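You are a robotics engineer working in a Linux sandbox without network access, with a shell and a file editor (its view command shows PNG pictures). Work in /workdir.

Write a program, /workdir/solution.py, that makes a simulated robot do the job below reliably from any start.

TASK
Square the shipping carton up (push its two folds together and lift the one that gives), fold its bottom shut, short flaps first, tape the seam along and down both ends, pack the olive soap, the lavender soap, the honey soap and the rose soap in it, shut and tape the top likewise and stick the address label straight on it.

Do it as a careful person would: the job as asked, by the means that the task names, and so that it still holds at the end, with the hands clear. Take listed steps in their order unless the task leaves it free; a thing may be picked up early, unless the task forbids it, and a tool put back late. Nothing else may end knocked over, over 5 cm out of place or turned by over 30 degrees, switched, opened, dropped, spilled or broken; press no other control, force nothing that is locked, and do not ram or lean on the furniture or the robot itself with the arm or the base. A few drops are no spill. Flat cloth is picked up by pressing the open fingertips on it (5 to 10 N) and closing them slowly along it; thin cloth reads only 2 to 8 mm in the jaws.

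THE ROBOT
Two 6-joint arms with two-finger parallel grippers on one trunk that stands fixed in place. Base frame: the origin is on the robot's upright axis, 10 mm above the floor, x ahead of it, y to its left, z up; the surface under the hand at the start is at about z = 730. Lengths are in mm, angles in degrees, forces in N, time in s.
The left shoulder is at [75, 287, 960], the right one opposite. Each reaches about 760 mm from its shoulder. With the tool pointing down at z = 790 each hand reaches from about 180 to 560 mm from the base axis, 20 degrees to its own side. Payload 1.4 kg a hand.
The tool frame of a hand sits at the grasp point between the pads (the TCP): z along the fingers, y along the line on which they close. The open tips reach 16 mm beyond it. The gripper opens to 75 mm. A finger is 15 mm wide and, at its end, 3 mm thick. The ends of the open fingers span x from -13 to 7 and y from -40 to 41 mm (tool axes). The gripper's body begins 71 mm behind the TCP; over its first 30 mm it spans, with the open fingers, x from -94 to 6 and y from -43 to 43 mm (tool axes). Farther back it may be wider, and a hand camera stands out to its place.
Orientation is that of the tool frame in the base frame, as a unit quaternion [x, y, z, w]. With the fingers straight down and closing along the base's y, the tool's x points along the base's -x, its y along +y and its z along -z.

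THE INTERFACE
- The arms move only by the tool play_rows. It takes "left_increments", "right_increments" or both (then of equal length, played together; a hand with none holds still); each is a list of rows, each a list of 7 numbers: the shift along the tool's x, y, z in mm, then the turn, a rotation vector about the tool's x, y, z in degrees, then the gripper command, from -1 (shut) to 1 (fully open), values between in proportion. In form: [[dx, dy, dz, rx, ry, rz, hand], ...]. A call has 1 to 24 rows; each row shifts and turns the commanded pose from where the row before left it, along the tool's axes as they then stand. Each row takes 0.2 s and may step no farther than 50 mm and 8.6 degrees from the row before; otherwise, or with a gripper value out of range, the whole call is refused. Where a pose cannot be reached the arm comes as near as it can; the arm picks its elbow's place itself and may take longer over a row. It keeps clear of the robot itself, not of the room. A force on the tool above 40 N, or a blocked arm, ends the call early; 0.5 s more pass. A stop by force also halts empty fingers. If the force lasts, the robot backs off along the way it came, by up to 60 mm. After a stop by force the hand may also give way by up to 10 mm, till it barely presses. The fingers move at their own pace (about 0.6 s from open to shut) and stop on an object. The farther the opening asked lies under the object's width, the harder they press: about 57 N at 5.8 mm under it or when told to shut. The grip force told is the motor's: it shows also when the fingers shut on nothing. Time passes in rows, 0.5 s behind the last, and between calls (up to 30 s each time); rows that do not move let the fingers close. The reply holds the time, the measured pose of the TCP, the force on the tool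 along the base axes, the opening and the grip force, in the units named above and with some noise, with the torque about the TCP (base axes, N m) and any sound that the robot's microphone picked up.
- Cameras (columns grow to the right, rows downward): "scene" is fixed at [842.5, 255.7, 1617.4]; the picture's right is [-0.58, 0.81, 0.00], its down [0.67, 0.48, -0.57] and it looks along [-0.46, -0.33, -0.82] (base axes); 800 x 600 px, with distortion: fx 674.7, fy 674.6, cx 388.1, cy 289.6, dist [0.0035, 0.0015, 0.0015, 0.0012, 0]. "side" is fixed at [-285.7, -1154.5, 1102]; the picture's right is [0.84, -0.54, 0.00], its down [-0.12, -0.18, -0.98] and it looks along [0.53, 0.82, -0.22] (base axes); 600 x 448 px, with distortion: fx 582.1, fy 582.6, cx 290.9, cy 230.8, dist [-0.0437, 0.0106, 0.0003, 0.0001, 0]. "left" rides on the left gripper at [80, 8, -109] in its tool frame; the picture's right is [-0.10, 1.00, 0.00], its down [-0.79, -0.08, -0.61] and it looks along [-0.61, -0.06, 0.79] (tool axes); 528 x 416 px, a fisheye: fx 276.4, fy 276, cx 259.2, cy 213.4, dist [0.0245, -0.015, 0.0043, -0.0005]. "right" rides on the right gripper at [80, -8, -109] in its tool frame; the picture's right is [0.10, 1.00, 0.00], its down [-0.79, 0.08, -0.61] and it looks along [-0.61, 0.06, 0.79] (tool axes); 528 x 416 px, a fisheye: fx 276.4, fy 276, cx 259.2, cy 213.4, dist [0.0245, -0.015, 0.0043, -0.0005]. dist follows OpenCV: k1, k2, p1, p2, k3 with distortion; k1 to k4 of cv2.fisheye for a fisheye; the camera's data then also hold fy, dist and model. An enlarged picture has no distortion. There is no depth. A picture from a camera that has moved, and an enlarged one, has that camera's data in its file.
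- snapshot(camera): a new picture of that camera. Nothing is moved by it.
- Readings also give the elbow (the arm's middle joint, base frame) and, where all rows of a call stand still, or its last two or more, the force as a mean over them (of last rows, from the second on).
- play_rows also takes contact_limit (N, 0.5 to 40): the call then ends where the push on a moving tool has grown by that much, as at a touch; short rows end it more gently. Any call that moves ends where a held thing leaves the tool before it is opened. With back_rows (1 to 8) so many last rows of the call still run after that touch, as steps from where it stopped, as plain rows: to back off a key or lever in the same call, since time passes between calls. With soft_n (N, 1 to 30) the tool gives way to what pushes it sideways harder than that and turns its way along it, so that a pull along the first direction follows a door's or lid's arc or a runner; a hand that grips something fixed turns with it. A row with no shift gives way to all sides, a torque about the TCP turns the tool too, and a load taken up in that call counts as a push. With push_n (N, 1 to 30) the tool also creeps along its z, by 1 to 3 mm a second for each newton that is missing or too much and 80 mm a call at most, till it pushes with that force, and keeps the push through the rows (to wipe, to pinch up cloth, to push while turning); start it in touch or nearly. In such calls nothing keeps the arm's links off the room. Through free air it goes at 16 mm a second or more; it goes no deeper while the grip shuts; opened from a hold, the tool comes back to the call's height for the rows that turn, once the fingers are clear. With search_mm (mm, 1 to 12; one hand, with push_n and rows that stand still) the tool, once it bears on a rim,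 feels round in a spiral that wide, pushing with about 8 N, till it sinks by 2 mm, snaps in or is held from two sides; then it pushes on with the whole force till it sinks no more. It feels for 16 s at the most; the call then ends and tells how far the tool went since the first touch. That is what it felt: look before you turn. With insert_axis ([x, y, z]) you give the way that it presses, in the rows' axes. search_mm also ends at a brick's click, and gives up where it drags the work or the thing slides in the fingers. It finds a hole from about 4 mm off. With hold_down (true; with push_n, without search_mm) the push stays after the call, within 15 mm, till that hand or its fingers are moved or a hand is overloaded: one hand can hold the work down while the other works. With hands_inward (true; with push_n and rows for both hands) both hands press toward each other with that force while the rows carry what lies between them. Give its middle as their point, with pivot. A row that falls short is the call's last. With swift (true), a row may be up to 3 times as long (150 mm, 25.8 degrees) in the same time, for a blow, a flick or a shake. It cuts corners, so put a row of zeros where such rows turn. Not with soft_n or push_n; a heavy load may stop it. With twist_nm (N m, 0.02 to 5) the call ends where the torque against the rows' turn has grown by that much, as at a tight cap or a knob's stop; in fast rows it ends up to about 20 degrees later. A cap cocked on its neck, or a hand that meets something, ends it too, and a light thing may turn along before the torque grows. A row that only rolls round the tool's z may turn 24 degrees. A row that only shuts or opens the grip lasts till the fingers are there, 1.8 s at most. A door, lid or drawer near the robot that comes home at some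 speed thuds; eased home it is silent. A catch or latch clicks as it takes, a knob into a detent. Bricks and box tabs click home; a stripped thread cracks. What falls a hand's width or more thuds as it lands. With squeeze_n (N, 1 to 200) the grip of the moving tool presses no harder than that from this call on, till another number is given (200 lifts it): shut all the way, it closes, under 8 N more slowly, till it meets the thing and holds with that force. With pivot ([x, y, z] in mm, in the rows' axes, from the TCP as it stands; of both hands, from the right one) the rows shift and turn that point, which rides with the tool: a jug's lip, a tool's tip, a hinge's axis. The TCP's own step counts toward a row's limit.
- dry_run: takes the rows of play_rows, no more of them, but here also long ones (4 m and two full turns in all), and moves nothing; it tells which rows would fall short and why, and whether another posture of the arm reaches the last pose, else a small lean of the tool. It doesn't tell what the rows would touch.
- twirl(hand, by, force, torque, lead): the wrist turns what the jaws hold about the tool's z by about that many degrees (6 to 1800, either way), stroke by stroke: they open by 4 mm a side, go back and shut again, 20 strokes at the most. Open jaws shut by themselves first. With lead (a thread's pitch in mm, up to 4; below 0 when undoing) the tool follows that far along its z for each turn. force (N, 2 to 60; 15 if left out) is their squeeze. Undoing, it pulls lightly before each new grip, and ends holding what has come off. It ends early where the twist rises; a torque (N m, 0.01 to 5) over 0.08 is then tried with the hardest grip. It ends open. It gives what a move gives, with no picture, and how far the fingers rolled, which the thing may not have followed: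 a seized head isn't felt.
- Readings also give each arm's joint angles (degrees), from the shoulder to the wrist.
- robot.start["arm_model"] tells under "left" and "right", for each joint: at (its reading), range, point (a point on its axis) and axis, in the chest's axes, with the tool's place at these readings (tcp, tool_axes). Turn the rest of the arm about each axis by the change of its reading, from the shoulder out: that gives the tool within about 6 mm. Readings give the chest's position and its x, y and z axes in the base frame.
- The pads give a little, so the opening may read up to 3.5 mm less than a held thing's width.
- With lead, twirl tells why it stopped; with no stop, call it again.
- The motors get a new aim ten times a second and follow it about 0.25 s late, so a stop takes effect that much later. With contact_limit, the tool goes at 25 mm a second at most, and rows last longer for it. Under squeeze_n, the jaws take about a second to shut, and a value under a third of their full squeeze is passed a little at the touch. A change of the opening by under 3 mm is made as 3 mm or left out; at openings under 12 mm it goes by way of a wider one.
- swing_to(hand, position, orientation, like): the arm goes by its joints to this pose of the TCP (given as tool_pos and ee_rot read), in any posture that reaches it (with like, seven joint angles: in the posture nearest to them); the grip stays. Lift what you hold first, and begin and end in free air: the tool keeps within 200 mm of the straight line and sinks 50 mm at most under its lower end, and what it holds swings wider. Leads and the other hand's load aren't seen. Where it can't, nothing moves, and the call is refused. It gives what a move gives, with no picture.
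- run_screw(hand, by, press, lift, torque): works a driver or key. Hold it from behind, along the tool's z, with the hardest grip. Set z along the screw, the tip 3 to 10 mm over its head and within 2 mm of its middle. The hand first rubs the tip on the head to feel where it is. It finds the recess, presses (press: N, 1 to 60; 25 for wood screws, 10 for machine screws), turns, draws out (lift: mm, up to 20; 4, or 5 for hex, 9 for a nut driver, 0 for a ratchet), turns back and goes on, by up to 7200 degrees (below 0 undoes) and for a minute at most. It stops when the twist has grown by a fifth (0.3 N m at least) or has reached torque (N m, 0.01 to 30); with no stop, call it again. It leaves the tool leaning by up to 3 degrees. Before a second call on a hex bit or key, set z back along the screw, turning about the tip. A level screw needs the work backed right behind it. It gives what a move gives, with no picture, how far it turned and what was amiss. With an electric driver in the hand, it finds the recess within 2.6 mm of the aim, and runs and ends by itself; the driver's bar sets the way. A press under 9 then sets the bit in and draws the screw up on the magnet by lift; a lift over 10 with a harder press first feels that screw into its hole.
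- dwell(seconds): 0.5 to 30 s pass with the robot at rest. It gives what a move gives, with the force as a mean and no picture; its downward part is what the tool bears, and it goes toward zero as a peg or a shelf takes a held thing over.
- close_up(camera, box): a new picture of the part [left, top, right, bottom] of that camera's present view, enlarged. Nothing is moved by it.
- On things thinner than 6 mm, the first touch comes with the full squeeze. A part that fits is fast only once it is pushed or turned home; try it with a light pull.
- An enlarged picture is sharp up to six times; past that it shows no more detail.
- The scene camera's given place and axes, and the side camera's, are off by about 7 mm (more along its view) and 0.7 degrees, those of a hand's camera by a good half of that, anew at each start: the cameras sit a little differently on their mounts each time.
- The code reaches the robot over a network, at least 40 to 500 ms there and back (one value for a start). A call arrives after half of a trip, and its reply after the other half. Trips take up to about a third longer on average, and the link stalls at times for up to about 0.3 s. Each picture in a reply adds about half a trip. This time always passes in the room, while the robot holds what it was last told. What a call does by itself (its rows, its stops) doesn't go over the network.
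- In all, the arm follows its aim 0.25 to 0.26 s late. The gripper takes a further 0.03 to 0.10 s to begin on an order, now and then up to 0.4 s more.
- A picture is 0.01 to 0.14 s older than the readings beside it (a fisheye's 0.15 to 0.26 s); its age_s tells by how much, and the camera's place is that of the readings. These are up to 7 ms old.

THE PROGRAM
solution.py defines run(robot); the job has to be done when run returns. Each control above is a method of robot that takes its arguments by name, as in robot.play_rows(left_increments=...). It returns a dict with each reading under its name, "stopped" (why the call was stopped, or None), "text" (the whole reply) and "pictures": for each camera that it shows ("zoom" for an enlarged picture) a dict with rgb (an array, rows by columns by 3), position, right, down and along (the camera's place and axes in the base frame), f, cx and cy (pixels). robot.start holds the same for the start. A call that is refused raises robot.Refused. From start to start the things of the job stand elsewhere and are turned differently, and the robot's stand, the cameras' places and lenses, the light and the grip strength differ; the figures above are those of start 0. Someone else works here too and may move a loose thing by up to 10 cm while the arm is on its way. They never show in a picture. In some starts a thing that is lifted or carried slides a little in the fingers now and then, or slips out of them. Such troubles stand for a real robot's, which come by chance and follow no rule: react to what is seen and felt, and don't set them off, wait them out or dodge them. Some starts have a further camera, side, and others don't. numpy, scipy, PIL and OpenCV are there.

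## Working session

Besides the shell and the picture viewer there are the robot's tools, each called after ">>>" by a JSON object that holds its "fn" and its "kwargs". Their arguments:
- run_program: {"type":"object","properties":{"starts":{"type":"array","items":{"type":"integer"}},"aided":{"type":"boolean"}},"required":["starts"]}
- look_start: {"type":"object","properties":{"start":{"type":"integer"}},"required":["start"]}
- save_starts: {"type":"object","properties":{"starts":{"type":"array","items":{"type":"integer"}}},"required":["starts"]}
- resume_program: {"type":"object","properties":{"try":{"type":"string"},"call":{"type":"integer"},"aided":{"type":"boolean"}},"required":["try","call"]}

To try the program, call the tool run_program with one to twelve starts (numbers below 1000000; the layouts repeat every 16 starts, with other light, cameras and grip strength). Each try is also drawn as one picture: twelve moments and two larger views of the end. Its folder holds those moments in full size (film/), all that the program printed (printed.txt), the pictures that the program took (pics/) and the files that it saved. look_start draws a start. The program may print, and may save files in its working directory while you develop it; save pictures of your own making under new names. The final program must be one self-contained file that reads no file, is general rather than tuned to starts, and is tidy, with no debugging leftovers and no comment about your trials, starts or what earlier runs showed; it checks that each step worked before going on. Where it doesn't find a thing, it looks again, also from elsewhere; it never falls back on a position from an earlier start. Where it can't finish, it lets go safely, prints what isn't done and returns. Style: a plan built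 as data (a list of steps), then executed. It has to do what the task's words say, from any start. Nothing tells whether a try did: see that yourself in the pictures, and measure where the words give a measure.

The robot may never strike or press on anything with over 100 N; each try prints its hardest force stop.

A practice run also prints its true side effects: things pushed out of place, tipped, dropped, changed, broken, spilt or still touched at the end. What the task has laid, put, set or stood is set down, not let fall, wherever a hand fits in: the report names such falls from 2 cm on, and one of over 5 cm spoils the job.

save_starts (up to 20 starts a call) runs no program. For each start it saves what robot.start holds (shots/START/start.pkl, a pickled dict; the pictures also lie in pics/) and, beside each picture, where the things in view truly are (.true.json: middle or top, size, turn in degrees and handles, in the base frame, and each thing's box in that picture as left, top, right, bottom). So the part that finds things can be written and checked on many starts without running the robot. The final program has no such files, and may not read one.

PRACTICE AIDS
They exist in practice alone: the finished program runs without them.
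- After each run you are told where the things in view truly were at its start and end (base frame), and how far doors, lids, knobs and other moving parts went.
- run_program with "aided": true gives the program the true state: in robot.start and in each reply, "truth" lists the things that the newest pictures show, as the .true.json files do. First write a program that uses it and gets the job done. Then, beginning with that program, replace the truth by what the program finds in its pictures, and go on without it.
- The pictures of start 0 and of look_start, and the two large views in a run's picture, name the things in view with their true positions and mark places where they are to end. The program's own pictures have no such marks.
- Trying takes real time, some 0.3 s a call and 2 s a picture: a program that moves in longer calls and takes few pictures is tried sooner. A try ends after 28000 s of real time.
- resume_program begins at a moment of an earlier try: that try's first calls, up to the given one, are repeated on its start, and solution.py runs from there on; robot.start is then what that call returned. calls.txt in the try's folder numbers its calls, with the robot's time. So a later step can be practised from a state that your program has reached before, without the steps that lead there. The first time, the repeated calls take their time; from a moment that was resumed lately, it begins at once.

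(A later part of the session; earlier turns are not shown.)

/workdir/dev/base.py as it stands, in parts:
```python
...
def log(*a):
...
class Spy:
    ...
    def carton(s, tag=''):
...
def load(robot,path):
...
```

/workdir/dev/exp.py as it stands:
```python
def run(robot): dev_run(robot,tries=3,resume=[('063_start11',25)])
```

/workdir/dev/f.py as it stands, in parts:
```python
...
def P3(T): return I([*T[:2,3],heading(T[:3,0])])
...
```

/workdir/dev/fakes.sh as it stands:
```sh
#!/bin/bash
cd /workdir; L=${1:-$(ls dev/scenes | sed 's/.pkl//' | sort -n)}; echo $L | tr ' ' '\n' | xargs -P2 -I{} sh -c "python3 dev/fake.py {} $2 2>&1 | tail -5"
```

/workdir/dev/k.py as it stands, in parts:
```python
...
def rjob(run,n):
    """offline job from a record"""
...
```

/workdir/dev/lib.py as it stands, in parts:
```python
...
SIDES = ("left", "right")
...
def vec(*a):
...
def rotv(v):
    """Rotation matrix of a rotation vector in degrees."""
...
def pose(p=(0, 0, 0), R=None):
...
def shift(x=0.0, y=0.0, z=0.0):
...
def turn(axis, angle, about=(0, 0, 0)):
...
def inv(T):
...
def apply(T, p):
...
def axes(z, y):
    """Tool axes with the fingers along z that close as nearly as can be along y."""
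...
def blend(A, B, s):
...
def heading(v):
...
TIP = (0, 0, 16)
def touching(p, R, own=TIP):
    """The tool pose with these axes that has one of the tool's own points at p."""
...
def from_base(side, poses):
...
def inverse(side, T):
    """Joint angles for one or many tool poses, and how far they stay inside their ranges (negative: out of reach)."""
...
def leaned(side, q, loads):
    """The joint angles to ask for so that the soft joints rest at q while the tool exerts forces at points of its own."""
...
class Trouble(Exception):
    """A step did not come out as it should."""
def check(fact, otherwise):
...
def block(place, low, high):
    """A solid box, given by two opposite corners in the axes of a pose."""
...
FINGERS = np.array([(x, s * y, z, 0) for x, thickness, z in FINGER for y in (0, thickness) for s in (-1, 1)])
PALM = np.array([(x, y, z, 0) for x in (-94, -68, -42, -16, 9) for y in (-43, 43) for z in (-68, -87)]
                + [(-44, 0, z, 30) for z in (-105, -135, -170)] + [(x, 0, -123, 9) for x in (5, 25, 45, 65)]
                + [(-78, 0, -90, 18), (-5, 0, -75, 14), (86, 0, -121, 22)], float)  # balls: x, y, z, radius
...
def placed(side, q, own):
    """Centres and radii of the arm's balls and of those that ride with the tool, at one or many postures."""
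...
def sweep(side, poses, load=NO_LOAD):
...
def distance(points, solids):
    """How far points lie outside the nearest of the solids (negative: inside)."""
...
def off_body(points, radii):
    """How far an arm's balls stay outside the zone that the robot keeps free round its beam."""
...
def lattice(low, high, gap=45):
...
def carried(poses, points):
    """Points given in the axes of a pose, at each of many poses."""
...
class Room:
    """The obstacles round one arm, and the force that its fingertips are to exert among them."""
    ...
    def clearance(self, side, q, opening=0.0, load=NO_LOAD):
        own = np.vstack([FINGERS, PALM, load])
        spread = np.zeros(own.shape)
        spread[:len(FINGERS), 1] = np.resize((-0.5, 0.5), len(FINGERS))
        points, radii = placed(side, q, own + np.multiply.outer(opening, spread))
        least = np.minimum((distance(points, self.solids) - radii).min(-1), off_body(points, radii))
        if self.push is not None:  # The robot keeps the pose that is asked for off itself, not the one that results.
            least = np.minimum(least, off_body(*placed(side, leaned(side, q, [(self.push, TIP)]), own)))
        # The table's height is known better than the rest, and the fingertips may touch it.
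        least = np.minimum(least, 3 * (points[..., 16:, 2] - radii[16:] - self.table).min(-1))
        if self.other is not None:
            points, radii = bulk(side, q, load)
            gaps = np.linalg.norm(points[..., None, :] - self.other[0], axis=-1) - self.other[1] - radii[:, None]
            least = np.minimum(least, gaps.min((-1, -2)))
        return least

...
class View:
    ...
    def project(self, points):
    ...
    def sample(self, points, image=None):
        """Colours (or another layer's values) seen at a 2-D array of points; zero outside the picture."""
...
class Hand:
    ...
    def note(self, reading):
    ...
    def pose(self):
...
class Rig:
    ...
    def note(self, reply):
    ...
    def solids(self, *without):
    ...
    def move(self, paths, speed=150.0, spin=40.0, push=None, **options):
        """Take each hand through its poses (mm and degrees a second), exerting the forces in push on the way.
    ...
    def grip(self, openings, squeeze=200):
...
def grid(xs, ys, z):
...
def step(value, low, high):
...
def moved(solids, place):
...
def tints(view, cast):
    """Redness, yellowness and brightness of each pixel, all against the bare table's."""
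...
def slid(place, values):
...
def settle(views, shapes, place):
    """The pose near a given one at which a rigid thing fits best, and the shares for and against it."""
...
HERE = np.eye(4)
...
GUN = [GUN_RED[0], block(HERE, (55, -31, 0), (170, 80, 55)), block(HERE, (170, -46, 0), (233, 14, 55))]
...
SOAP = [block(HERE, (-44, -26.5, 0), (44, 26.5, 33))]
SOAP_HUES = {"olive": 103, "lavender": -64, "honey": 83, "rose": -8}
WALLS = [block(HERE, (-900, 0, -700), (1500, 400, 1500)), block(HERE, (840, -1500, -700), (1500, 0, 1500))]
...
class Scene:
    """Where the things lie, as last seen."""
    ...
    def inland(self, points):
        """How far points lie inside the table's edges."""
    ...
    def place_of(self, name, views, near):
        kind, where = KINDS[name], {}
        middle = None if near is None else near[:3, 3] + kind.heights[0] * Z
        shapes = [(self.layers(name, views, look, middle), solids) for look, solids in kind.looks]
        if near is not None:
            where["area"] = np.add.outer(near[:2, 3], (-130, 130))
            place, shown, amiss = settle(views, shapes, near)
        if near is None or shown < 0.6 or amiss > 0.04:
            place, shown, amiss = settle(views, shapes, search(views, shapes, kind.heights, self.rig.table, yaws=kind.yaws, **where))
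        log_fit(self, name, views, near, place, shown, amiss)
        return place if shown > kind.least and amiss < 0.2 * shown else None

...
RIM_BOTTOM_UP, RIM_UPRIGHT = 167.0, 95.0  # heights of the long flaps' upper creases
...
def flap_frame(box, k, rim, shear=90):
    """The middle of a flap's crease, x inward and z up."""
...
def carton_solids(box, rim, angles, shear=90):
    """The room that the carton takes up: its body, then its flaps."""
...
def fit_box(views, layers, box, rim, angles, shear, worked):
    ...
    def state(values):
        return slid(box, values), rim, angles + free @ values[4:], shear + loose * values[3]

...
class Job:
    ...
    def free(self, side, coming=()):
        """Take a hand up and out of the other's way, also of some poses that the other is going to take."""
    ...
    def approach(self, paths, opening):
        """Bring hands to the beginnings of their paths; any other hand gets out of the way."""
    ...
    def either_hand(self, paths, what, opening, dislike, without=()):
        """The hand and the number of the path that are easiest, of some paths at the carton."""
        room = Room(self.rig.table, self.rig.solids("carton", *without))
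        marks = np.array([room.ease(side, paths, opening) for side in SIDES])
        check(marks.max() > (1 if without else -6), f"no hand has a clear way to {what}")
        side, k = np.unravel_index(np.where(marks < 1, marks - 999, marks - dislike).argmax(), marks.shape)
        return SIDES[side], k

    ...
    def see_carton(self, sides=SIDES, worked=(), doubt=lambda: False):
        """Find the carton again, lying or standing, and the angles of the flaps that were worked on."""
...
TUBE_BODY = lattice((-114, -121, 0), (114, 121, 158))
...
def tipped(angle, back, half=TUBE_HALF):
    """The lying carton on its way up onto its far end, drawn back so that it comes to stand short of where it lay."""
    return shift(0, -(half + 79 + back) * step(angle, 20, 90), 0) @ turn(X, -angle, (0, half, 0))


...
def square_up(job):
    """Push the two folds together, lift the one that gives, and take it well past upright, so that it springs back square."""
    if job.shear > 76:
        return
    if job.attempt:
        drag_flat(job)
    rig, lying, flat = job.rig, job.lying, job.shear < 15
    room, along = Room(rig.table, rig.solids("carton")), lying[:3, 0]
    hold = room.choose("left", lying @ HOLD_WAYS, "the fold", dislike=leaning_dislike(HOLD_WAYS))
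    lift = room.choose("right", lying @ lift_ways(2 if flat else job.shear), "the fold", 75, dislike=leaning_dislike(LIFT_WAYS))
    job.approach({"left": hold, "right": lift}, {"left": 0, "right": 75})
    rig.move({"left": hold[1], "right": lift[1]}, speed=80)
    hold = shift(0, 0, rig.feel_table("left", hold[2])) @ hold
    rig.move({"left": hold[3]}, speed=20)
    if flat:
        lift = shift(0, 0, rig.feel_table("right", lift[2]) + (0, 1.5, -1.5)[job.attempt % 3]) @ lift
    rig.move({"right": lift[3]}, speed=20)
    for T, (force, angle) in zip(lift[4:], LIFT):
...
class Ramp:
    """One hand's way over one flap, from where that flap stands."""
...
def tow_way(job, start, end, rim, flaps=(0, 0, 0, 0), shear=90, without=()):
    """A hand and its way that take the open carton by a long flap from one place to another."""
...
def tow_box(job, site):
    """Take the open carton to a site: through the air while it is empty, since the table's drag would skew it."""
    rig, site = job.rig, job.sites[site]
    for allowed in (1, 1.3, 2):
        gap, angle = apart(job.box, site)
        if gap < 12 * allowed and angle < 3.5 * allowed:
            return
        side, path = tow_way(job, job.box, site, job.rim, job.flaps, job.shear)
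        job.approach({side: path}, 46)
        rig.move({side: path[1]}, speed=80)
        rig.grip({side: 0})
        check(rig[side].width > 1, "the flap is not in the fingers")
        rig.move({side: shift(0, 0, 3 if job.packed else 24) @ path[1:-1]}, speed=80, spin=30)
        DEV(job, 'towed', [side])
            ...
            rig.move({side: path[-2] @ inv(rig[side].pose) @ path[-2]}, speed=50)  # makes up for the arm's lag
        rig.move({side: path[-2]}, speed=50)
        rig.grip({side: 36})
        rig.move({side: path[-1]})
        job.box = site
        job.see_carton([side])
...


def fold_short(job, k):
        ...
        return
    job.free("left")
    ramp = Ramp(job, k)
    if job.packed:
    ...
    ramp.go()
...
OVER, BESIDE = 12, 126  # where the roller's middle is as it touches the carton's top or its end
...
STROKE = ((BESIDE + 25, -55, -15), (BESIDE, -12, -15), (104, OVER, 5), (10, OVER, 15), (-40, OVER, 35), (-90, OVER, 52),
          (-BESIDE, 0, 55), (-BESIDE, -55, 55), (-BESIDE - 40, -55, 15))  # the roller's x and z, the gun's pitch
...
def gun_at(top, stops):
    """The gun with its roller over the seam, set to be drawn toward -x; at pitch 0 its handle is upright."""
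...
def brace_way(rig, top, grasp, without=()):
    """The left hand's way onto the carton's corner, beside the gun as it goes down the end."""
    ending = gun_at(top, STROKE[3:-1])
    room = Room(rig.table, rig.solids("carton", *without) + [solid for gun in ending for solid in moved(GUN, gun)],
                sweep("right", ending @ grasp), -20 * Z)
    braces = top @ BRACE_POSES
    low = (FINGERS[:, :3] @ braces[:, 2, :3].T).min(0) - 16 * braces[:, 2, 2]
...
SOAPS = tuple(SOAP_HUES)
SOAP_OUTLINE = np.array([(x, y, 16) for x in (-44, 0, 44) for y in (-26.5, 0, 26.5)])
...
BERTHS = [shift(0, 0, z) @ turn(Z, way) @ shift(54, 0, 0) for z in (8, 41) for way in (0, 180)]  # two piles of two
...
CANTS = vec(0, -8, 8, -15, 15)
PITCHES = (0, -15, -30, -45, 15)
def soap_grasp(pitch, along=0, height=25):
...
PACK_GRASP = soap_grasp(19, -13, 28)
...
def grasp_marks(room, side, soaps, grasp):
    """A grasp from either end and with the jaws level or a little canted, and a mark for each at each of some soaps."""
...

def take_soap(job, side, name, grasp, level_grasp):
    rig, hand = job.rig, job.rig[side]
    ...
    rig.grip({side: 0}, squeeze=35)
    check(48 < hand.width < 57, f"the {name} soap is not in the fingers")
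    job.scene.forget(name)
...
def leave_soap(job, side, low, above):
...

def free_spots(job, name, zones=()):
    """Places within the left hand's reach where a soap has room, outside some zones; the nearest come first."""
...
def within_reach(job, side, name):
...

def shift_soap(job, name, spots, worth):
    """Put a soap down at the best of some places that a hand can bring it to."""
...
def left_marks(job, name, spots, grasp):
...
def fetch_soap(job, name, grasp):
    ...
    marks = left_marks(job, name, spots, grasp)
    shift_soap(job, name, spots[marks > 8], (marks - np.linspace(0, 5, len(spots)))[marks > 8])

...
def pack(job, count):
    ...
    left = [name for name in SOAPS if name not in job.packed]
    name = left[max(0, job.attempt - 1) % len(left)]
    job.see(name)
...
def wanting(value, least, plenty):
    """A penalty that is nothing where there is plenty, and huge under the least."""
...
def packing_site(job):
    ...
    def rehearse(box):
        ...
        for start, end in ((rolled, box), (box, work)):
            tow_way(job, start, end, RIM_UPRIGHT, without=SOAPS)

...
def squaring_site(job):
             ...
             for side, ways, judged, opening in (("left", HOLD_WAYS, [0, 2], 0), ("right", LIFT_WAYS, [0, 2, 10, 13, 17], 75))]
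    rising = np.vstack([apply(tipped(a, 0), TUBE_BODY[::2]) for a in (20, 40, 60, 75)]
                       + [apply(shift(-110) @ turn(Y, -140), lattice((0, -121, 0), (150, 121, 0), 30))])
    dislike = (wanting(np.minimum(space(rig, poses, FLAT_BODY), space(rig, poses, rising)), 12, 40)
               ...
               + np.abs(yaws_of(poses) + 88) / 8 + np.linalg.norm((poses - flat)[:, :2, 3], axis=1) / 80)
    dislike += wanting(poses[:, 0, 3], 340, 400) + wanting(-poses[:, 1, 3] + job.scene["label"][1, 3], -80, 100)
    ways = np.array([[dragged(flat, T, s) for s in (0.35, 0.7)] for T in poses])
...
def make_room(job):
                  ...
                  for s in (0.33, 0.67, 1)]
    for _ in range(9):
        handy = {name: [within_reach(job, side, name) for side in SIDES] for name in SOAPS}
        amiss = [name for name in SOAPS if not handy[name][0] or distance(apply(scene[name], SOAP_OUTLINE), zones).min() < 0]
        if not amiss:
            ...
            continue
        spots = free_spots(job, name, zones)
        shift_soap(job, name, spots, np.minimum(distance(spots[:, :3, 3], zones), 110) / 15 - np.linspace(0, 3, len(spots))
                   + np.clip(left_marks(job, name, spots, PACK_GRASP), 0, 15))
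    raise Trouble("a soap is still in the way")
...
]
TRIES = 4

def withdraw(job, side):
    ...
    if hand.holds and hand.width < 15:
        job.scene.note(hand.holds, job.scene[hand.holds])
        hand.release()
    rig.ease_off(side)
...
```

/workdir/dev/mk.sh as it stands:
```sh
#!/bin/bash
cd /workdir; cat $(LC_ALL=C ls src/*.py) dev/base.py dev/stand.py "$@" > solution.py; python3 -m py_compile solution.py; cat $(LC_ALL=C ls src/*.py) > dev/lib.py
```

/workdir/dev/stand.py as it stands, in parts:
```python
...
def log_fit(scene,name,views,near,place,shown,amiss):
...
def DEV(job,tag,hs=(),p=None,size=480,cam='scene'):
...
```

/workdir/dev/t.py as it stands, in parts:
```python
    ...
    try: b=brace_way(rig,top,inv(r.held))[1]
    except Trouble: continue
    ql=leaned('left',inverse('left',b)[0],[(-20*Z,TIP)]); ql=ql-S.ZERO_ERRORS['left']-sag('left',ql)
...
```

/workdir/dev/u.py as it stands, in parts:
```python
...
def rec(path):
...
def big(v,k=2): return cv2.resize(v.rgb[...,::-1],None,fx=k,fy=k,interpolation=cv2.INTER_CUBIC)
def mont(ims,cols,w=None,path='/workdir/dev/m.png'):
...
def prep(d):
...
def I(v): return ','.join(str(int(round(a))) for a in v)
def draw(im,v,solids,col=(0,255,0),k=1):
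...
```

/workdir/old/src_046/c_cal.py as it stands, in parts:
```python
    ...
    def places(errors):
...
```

```bash
cd /workdir && cat > /tmp/e.py <<'EOF'
import sys; sys.path.insert(0,'dev'); from ed import *
sub('g_tape','''    ending = gun_at(top, STROKE[3:-1])
    room = Room(rig.table, rig.solids("carton", *without) + [solid for gun in ending for solid in moved(GUN, gun)],
                sweep("right", ending @ grasp), -20 * Z)''','''    ending = gun_at(top, STROKE[3:-1])
    centres, radii = sweep("right", [*ending, *gun_at(top, [(-BESIDE - 9, -10, 55), STROKE[-1]])] @ grasp)
    room = Room(rig.table, rig.solids("carton", *without) + [solid for gun in ending for solid in moved(GUN, gun)],
                (centres, radii + 8), -20 * Z)''')
sub('ab_room','''        if self.push is not None:  # The robot keeps the pose that is asked for off itself, not the one that results.
            least = np.minimum(least, off_body(*placed(side, leaned(side, q, [(self.push, TIP)]), own)))
        # The table's height is known better than the rest, and the fingertips may touch it.
        least = np.minimum(least, 3 * (points[..., 16:, 2] - radii[16:] - self.table).min(-1))
''','''        # The table's height is known better than the rest, and the fingertips may touch it.
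        least = np.minimum(least, 3 * (points[..., 16:, 2] - radii[16:] - self.table).min(-1))
        if self.push is not None:  # The robot keeps the pose that is asked for off itself, not the one that results.
            q = leaned(side, q, [(self.push, TIP)])
            least = np.minimum(least, off_body(*placed(side, q, own)))
''')
EOF
python3 /tmp/e.py; dev/mk.sh dev/exp.py; cd dev; sed -i 's/:.0f}:"+seg(chain(.left.,ql)\[:,:3,3\],chain(.right.,q)\[:,:3,3\]))/:.0f}")/; s/except Trouble: continue/except Trouble: print(run,n,"none"); continue/' t.py; sed -i 's/,\*out)/,*out,"gun",round(Room(0,[s for g in gun_at(top,STROKE[3:-1]) for s in moved(GUN,g)]).clearance("left",inverse("left",b)[0])),"m",round(inverse("left",b)[1]),"q",I(inverse("left",b)[0]),I(100*(inv(top)@b)[:3,2]))/' t.py; python3 t.py
```

```text
start11 219 -81,65,15 31 41 71 33 27 gun 23 m 45 q -31,34,88,19,-42,9 71,-41,-57
start11 515 -51,65,15 37 57 38 28 21 gun 23 m 39 q -34,49,81,8,-38,4 71,-41,-57
start50 263 -98,65,12 44 19 42 59 64 gun 14 m 36 q -24,41,84,10,-53,-21 78,-45,-42
start50 322 -98,65,12 41 15 38 59 63 gun 14 m 35 q -24,41,82,12,-54,-20 78,-45,-42
start50 629 -51,65,15 39 35 60 29 26 gun 23 m 32 q -32,50,75,12,-38,3 71,-41,-57
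start51 246 -96,65,15 25 27 58 25 20 gun 23 m 45 q -30,32,87,24,-44,12 71,-41,-57
start62 305 -81,65,15 29 29 63 25 19 gun 23 m 43 q -30,34,87,20,-43,11 71,-41,-57
start62 620 -51,65,15 35 58 30 22 16 gun 23 m 45 q -33,46,85,6,-38,3 71,-41,-57
start63 252 -96,65,15 29 27 58 26 20 gun 23 m 43 q -30,36,84,23,-44,13 71,-41,-57
start63 593 -51,65,15 41 45 25 24 16 gun 23 m 41 q -34,47,82,9,-40,5 71,-41,-57
```

```bash
cd /workdir && cat > /tmp/e.py <<'EOF'
import sys; sys.path.insert(0,'dev'); from ed import *
# flaps that lean inward do not show in the outline
sub('de_carton','''        return slid(box, values), rim, angles + free @ values[4:], shear + loose * values[3]''',
 '''        bent = np.minimum(angles + free @ values[4:], np.maximum(angles, 0))  # An inward lean hardly shows in the outline.
        return slid(box, values), rim, bent, shear + loose * values[3]''')
fn('f_flaps','tow_way','''def pinch_way(job, stops, rim, flaps=(0, 0, 0, 0), shear=90, without=(), which=(1, 3)):
    """A hand and its way that take the open carton by a long flap and lead that through some of the carton's poses."""
    ways = list(product(which, (1, -1), (0, -35, 35), range(-45, 46, 15)))
    grasps = np.array([flap_frame(HERE, k, rim, shear) @ turn(Y, flaps[k] * (abs(flaps[k]) > 16))
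                       @ touching(vec(-2, place, 48), rotv(X * tilt) @ axes(-Z, way * X)) for k, way, place, tilt in ways])
    stops = np.array([shift(0, 0, 55) @ stops[0], *stops, shift(0, 0, 55) @ stops[-1]])
    solids = carton_solids(HERE, rim, flaps, shear)
    cramped = distance(carried(grasps, FINGERS[:, :3]), solids[1::2]).min(1) < 12
    cramped |= (distance(carried(grasps, PALM[:, :3]), solids) - PALM[:, 3]).min(1) < 10
    side, k = job.either_hand(stops @ grasps[~cramped, None], "a flap", 46, np.abs(ways)[~cramped, 2:].sum(1) / 15, without)
    return side, stops @ grasps[~cramped][k]


def tow_stops(start, end):
    return [blend(start, end, s) for s in np.linspace(0, 1, 4)]


def pinch_flap(job, stops, which=(1, 3)):
    rig = job.rig
    side, path = pinch_way(job, stops, job.rim, job.flaps, job.shear, which=which)
    job.approach({side: path}, 46)
    rig.move({side: path[1]}, speed=80)
    rig.grip({side: 0})
    check(rig[side].width > 1, "the flap is not in the fingers")
    return side, path


def leave_flap(rig, side, path):
    rig.move({side: path[-2]}, speed=50)
    rig.grip({side: 36})
    rig.move({side: path[-1]})


def spread_flaps(job):
    """Bend the long flaps a little outward, so that the short ones pass between them."""
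    for k in (1, 3):
        crease = flap_frame(HERE, k, job.rim, job.shear)
        side, path = pinch_flap(job, [job.box, job.box @ crease @ turn(Y, -22) @ inv(crease), job.box], [k])
        job.rig.move({side: path[1:3]}, speed=40, push={side: (-6 * Z, TIP)})
        DEV(job, 'spread', [side])
        leave_flap(job.rig, side, path)
        job.flaps[k] = 0
        job.see_carton([side])''')
sub('f_flaps','''        side, path = tow_way(job, job.box, site, job.rim, job.flaps, job.shear)
        job.approach({side: path}, 46)
        rig.move({side: path[1]}, speed=80)
        rig.grip({side: 0})
        check(rig[side].width > 1, "the flap is not in the fingers")
''','''        side, path = pinch_flap(job, tow_stops(job.box, site))
''')
sub('f_flaps','''        rig.move({side: path[-2]}, speed=50)
        rig.grip({side: 36})
        rig.move({side: path[-1]})
        job.box = site''','''        leave_flap(rig, side, path)
        job.box = site''')
sub('f_flaps','''    job.free("left")
    ramp = Ramp(job, k)''','''    if job.attempt:
        tow_box(job, "work")
    if job.attempt % 2 and job.flaps[k] < 20:
        spread_flaps(job)
    job.free("left")
    ramp = Ramp(job, k)''')
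sub('k_site','tow_way(job, start, end, RIM_UPRIGHT, without=SOAPS)','pinch_way(job, tow_stops(start, end), RIM_UPRIGHT, without=SOAPS)')
sub('eb_square','step(angle, 20, 90)','step(angle, 20, 60)')
sub('k_site','''    rising = np.vstack([apply(tipped(a, 0), TUBE_BODY[::2]) for a in (20, 40, 60, 75)]
                       + [apply(shift(-110) @ turn(Y, -140), lattice((0, -121, 0), (150, 121, 0), 30))])''','''    rising = apply(shift(-110) @ turn(Y, -140), lattice((0, -121, 0), (150, 121, 0), 30))''')
sub('k_site','wanting(poses[:, 0, 3], 340, 400)','2 * wanting(carried(poses, [(0, -121, 0)])[:, 0, 0], 262, 300)')
# parking
sub('k_site','''    for _ in range(9):
        handy = {name: [within_reach(job, side, name) for side in SIDES] for name in SOAPS}
        amiss = [name for name in SOAPS if not handy[name][0] or distance(apply(scene[name], SOAP_OUTLINE), zones).min() < 0]''','''    slack = 0
    for _ in range(12):
        handy = {name: [within_reach(job, side, name) for side in SIDES] for name in SOAPS}
        amiss = [name for name in SOAPS if not handy[name][0] or distance(apply(scene[name], SOAP_OUTLINE), zones).min() < -slack]''')
sub('k_site','''        spots = free_spots(job, name, zones)
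        shift_soap(job, name, spots, np.minimum(distance(spots[:, :3, 3], zones), 110) / 15 - np.linspace(0, 3, len(spots))
                   + np.clip(left_marks(job, name, spots, PACK_GRASP), 0, 15))''','''        spots = free_spots(job, name, zones, slack)
        crowding = (np.linalg.norm(spots[:, None, :2, 3] - spots[:, :2, 3], axis=-1) < 100).sum(1) / max(len(spots), 1)
        way = shift_way(job, name, spots, np.minimum(distance(spots[:, :3, 3], zones), 110) / 15 - np.linspace(0, 3, len(spots))
                        + np.clip(left_marks(job, name, spots, PACK_GRASP), 0, 15) - 8 * (len(amiss) - 1) * crowding)
        if way:
            shift_soap(job, name, *way)
        else:
            slack += 8''')
fn('i_soap','free_spots','''def free_spots(job, name, zones=(), slack=0):
    """Places within the left hand's reach where a soap has room, outside some zones; the nearest come first."""
    rig = job.rig
    middles = grid(np.arange(200, 700, 20), np.arange(-450, 560, 20), rig.table).reshape(-1, 3)
    spots = np.array([pose(p, R) for R in (rotv(Z * yaw) for yaw in range(-90, 90, 20)) for p in middles])
    spots = spots[from_base("left", spots) < 620]
    outlines = carried(spots, SOAP_OUTLINE)
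    spots = spots[(distance(outlines, rig.solids(name)).min(1) > max(25 - slack, 14))
                  & (distance(outlines, zones).min(1) > 12 - 1.3 * slack) & (job.scene.inland(outlines).min(1) > max(25 - slack, 14))]
    return spots[np.argsort(np.linalg.norm((spots - job.scene[name])[:, :2, 3], axis=1))[:900]]''')
fn('i_soap','shift_soap','''def shift_way(job, name, spots, worth):
    """The hand, its pitch and grasps, and the best of some places that it can bring a soap to; None if there is none."""
    rig, most, best = job.rig, -np.inf, None
    room = Room(rig.table, rig.solids(name))
    for side, pitch in product(SIDES, PITCHES):
        grasps, first = grasp_marks(room, side, job.scene[name], soap_grasp(pitch))
        order = np.argsort(-worth)
        order = order[inverse(side, spots[order, None] @ grasps[::len(CANTS)])[1].max(1) > 8][:80]
        if first.max() < -50 or not len(order):
            continue
        marks = grasp_marks(room, side, spots[order], soap_grasp(pitch))[1]
        marks = np.where(marks < -50, -np.inf, marks + first.max() + worth[order, None] - abs(pitch) / 15)
        if marks.max() > most:
            k, way = np.unravel_index(marks.argmax(), marks.shape)
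            most, best = marks.max(), (side, pitch, grasps[first.argmax()], grasps[way], spots[order[k]])
    return best


def shift_soap(job, name, side, pitch, take, put, spot):
    log('  shift', name, side[0], '->', I(spot[:2, 3]), pitch)
    take_soap(job, side, name, take, soap_grasp(pitch))
    job.scene.places[name] = spot
    leave_soap(job, side, shift(0, 0, 1.5) @ spot @ put, 50)
    job.scene.note(name, spot)''')
sub('i_soap','''    shift_soap(job, name, spots[marks > 8], (marks - np.linspace(0, 5, len(spots)))[marks > 8])''','''    way = shift_way(job, name, spots[marks > 8], (marks - np.linspace(0, 5, len(spots)))[marks > 8])
    check(way, f"no hand can move the {name} soap")
    shift_soap(job, name, *way)''')
sub('i_soap','''    check(48 < hand.width < 57, f"the {name} soap is not in the fingers")''','''    if 27 < hand.width < 44:
        topple_soap(job, side, name)
        raise Trouble(f"the {name} soap stood on its side")
    check(48 < hand.width < 62, f"the {name} soap is not in the fingers")''')
sub('i_soap','''def take_soap(''','''def topple_soap(job, side, name):
    """Tip a soap that stands on its side between the fingers onto its face, toward where there is more room."""
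    rig, soap = job.rig, job.scene[name]

    def space_at(way):
        outline = apply(soap @ shift(0, 50 * way), SOAP_OUTLINE)
        return min(distance(outline, rig.solids(name)).min(), job.scene.inland(outline).min())

    way = max((1, -1), key=space_at)
    rig.grip({side: 75})
    rig.move({side: [pose(way * y * soap[:3, 1] + z * Z) @ rig[side].goal for y, z in ((0, 30), (19, 30), (66, 44), (66, 80))]}, speed=50)
    job.scene.note(name, soap @ shift(0, 45 * way))


def take_soap(''')
sub('i_soap','left[max(0, job.attempt - 1) % len(left)]','left[max(0, job.attempt - 2) % len(left)]')
sub('dd_things','''SOAP_HUES =''','''SOAP_ON_SIDE = [block(HERE, (-44, -16.5, 0), (44, 16.5, 53))]
SOAP_HUES =''')
sub('dd_things','''        log_fit(self, name''','''        if name in SOAP_HUES and amiss > 0.06:
            on_side = settle(views, [(shapes[0][0], SOAP_ON_SIDE)], place)
            place, shown, amiss = on_side if on_side[2] < amiss / 2 else (place, shown, amiss)
        log_fit(self, name''')
sub('z_plan','TRIES = 4','TRIES = 6')
sub('z_plan','''        job.scene.note(hand.holds, job.scene[hand.holds])
''','''        lost = hand.pose @ hand.held
        job.scene.note(hand.holds, pose((*lost[:2, 3], rig.table), rotv(Z * heading(lost[:3, 0]))))
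''')
sub('e_job','''        """The hand and the number of the path that are easiest, of some paths at the carton."""''','''        """The hand and the number of the path that are easiest, of some paths at the carton.

        A rehearsal, which leaves some things out, asks for a margin that the work itself may use up."""''')
EOF
python3 /tmp/e.py; sed -i 's/tries=3/tries=4/' dev/exp.py; dev/mk.sh dev/exp.py; cat dev/scenes.py | head -30 | cut -c1-200; cat > dev/t.py <<'EOF'
from k import *
import u
for run,ns in (('065_start53',(129,134,148,152)),):
  for n in ns:
    job=rjob(run,n); d=u.rec(glob.glob(f'/workdir/runs/{run}/rec_{n:04d}*')[0]); V=u.prep(d)
    for v in V: v.tints=tints(v,job.scene.casts[v.side])
    sc=u.Scene(job.rig); vars(sc).update(vars(job.scene)); u.lib.log_fit=lambda *a:print(P3(a[4]),a[5:]); sc.place_of('honey',V,d['near'])
EOF
cd dev; python3 t.py
```

```text
import sys; sys.path.insert(0,'/workdir/dev')
from u import *
from multiprocessing import Pool
cv2.setNumThreads(1); os.makedirs('/workdir/dev/scenes',exist_ok=True)
def one(f):
    k=int(f.split('/')[3].split('start')[1])%16; p=f'/workdir/dev/scenes/{k}.pkl'
    if os.path.exists(p): return
    d=rec(f); V=prep(d); rig=types.SimpleNamespace(table=d['table'],things={}); S=Scene(rig); S.find_table(V)
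    for n in KINDS: n in S.places or S.find(n,V)
    P=dict(S.places)
    pickle.dump(dict(places=P,table=d['table'],hands=d['hands'],zero=d.get('zero') or {h:d['hands'][h]['offsets'] for h in SIDES}),open(p,'wb'))
with Pool(2) as p: p.map(one,sorted(glob.glob('/workdir/runs/*/rec*survey.pkl'))[::-1],1)
ims=[]
for k in range(16):
    p=f'/workdir/dev/scenes/{k}.pkl'
    if not os.path.exists(p): continue
    P=pickle.load(open(p,'rb'))['places']; im=np.full((250,390,3),255,np.uint8); px=lambda c:(((900,550)-c[:,:2])/3.4)[:,::-1].astype(np.int32)
    for x in range(100,900,100): cv2.polylines(im,[px(np.array([[x,-900],[x,900]]))],0,(225,225,225) if x!=400 else (170,170,170))
    for y in range(-700,600,100): cv2.polylines(im,[px(np.array([[0,y],[900,y]]))],0,(225,225,225) if y else (170,170,170))
    for n,T in {**P,'b':HERE,'w':pose((435,-150,0),rotv(Z*-55))}.items():
        sol={'walls':[block(HERE,(0,0,0),(840,-1390,1))],'b':[BEAM],'w':carton_solids(HERE,1,[0]*4)[:1]}.get(n) or KINDS[n].solids
        for s in moved(sol,T): cv2.polylines(im,[cv2.convexHull(px(corners(s)))],True,{'carton':(0,120,220),'gun':(0,0,255),'w':(255,0,0),'label':(160,0,160)}.get(n,(0,160,0) if n in SOAP_HUES else (0
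    cv2.putText(im,str(k),(3,16),0,.6,(0,0,0)); im[:,-1]=im[-1]=0; ims.append(im)
mont(ims,4)
388,120,76 (np.float64(0.8009031065947407), np.float64(0.000926891437840343))
389,120,75 (np.float64(0.9097099880028673), np.float64(0.035676588558159174))
421,81,70 (np.float64(0.8943459504668174), np.float64(0.010515516799179277))
420,78,70 (np.float64(0.946457494864882), np.float64(0.02388455796981257))
```

```bash
cd /workdir && python3 - <<'EOF'
import sys; sys.path.insert(0,'dev'); from ed import *
sub('i_soap','''    job.scene.places[name] = spot
''','')
EOF
cat > dev/addscenes.py <<'EOF'
import glob,pickle,os
for p in glob.glob('/workdir/runs/0[6-9]*/s1.pkl')+glob.glob('/workdir/runs/1*/s1.pkl'):
    n=int(p.split('start')[1].split('/')[0]); o=f'/workdir/dev/scenes/{n}.pkl'
    if n<40 or os.path.exists(o): continue
    d=pickle.load(open(p,'rb')); pickle.dump(dict(places=d['state']['scene']['places'],table=d['table'],hands=d['hands'],zero=d['zero']),open(o,'wb'))
EOF
python3 dev/addscenes.py; dev/mk.sh dev/exp.py; SHOW="site square" timeout 570 dev/fakes.sh "" 15 | sed 's/robot //; s/cpu //' | tr '\n' ';'
```

```text
L0 482s 26s ;L1 558s 27s ;L2 526s 28s ;L3 532s 27s ;L4 493s 27s ;L5 572s 27s ;L6 532s 27s ;L7 492s 28s ;L8 526s 29s ;L9 502s 28s ;L11 461s 23s ;L10 483s 27s ;L12 508s 33s ;L13 504s 29s ;L14 506s 28s ;L15 526s 29s ;L49 563s 29s ;L50 520s 28s ;L51 530s 29s ;L53 578s 28s ;L54 541s 28s ;L61 518s 30s ;L62 528s 26s ;L63 514s 28s ;
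```

```bash
cd /workdir/dev && cat > t13.py <<'EOF'
from u import *
ims=[]; R=[]
for run in ('062_start11','065_start50','065_start62','065_start63'):
    seen=set()
    for p in sorted(glob.glob(f'/workdir/runs/{run}/rec*carton.pkl')):
        d=rec(p); st=d['state']; n=len(st['packed'])
        if n in seen or not n: continue
        seen.add(n); v=prep(d)[0]; v.tints=tints(v,st['scene']['casts'][v.side]); box=d['got'][0]; R.append((run,n,v,box,st['packed']))
        pts=apply(box@BERTHS[n-1],grid((-36,-30,30,36),(-16,0,16),33)); t=np.stack([v.sample(pts,a) for a in v.tints],-1).reshape(-1,3)
        c=np.stack([v.sample(apply(box,grid(range(-90,91,20),(-66,66),60)),a) for a in v.tints],-1).reshape(-1,3)
        h=lambda t:np.degrees(np.arctan2(t[:,1],t[:,0]))
        print(run[-2:],st['packed'][-1][:3],I(100*np.median(t,0)),'hue',I(np.percentile(h(t),(20,80))),'card',I(100*np.median(c,0)),I(np.percentile(h(c),(10,90))),end=' | ')
        if n in(2,3,4):
            im=big(v,1); draw(im,v,moved(SOAP,box@BERTHS[n-1])); u=np.clip(v.project(apply(box,(0,0,80))),(160,110),(368,306)).astype(int); ims.append(im[u[1]-110:u[1]+110,u[0]-160:u[0]+160])
    print()
mont(ims,6,260)
EOF
python3 t13.py
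```

```text
11 oli -10,40,10 hue 102,104 card 23,24,-12 41,53 | 11 lav 14,-31,11 hue -68,-62 card 31,28,-15 41,50 | 11 hon 17,62,34 hue 73,75 card 23,23,-14 42,52 | 11 ros 28,-4,52 hue -16,-8 card 28,25,-18 41,51 | 
50 oli -9,39,9 hue 101,106 card 25,23,-21 39,51 | 50 lav 13,-29,15 hue -70,-34 card 31,25,-30 38,49 | 50 hon 16,56,37 hue 73,77 card 25,22,-28 39,49 | 50 ros 30,-3,34 hue -8,7 card 30,24,-42 38,48 | 
62 oli -11,41,41 hue 104,107 card 19,25,22 49,55 | 62 lav 12,-30,33 hue -69,-66 card 24,25,11 46,55 | 62 hon 18,60,56 hue 74,77 card 18,23,13 48,54 | 62 ros 29,-3,50 hue -9,0 card 23,25,-6 45,57 | 
63 oli -6,33,22 hue 73,109 card 30,29,-17 42,54 | 63 lav 12,-28,16 hue -71,-62 card 35,32,-22 43,53 | 63 hon 14,55,51 hue 71,80 card 32,29,-23 43,51 | 63 ros 28,-4,44 hue -10,-7 card 35,33,-28 43,53 | 
```

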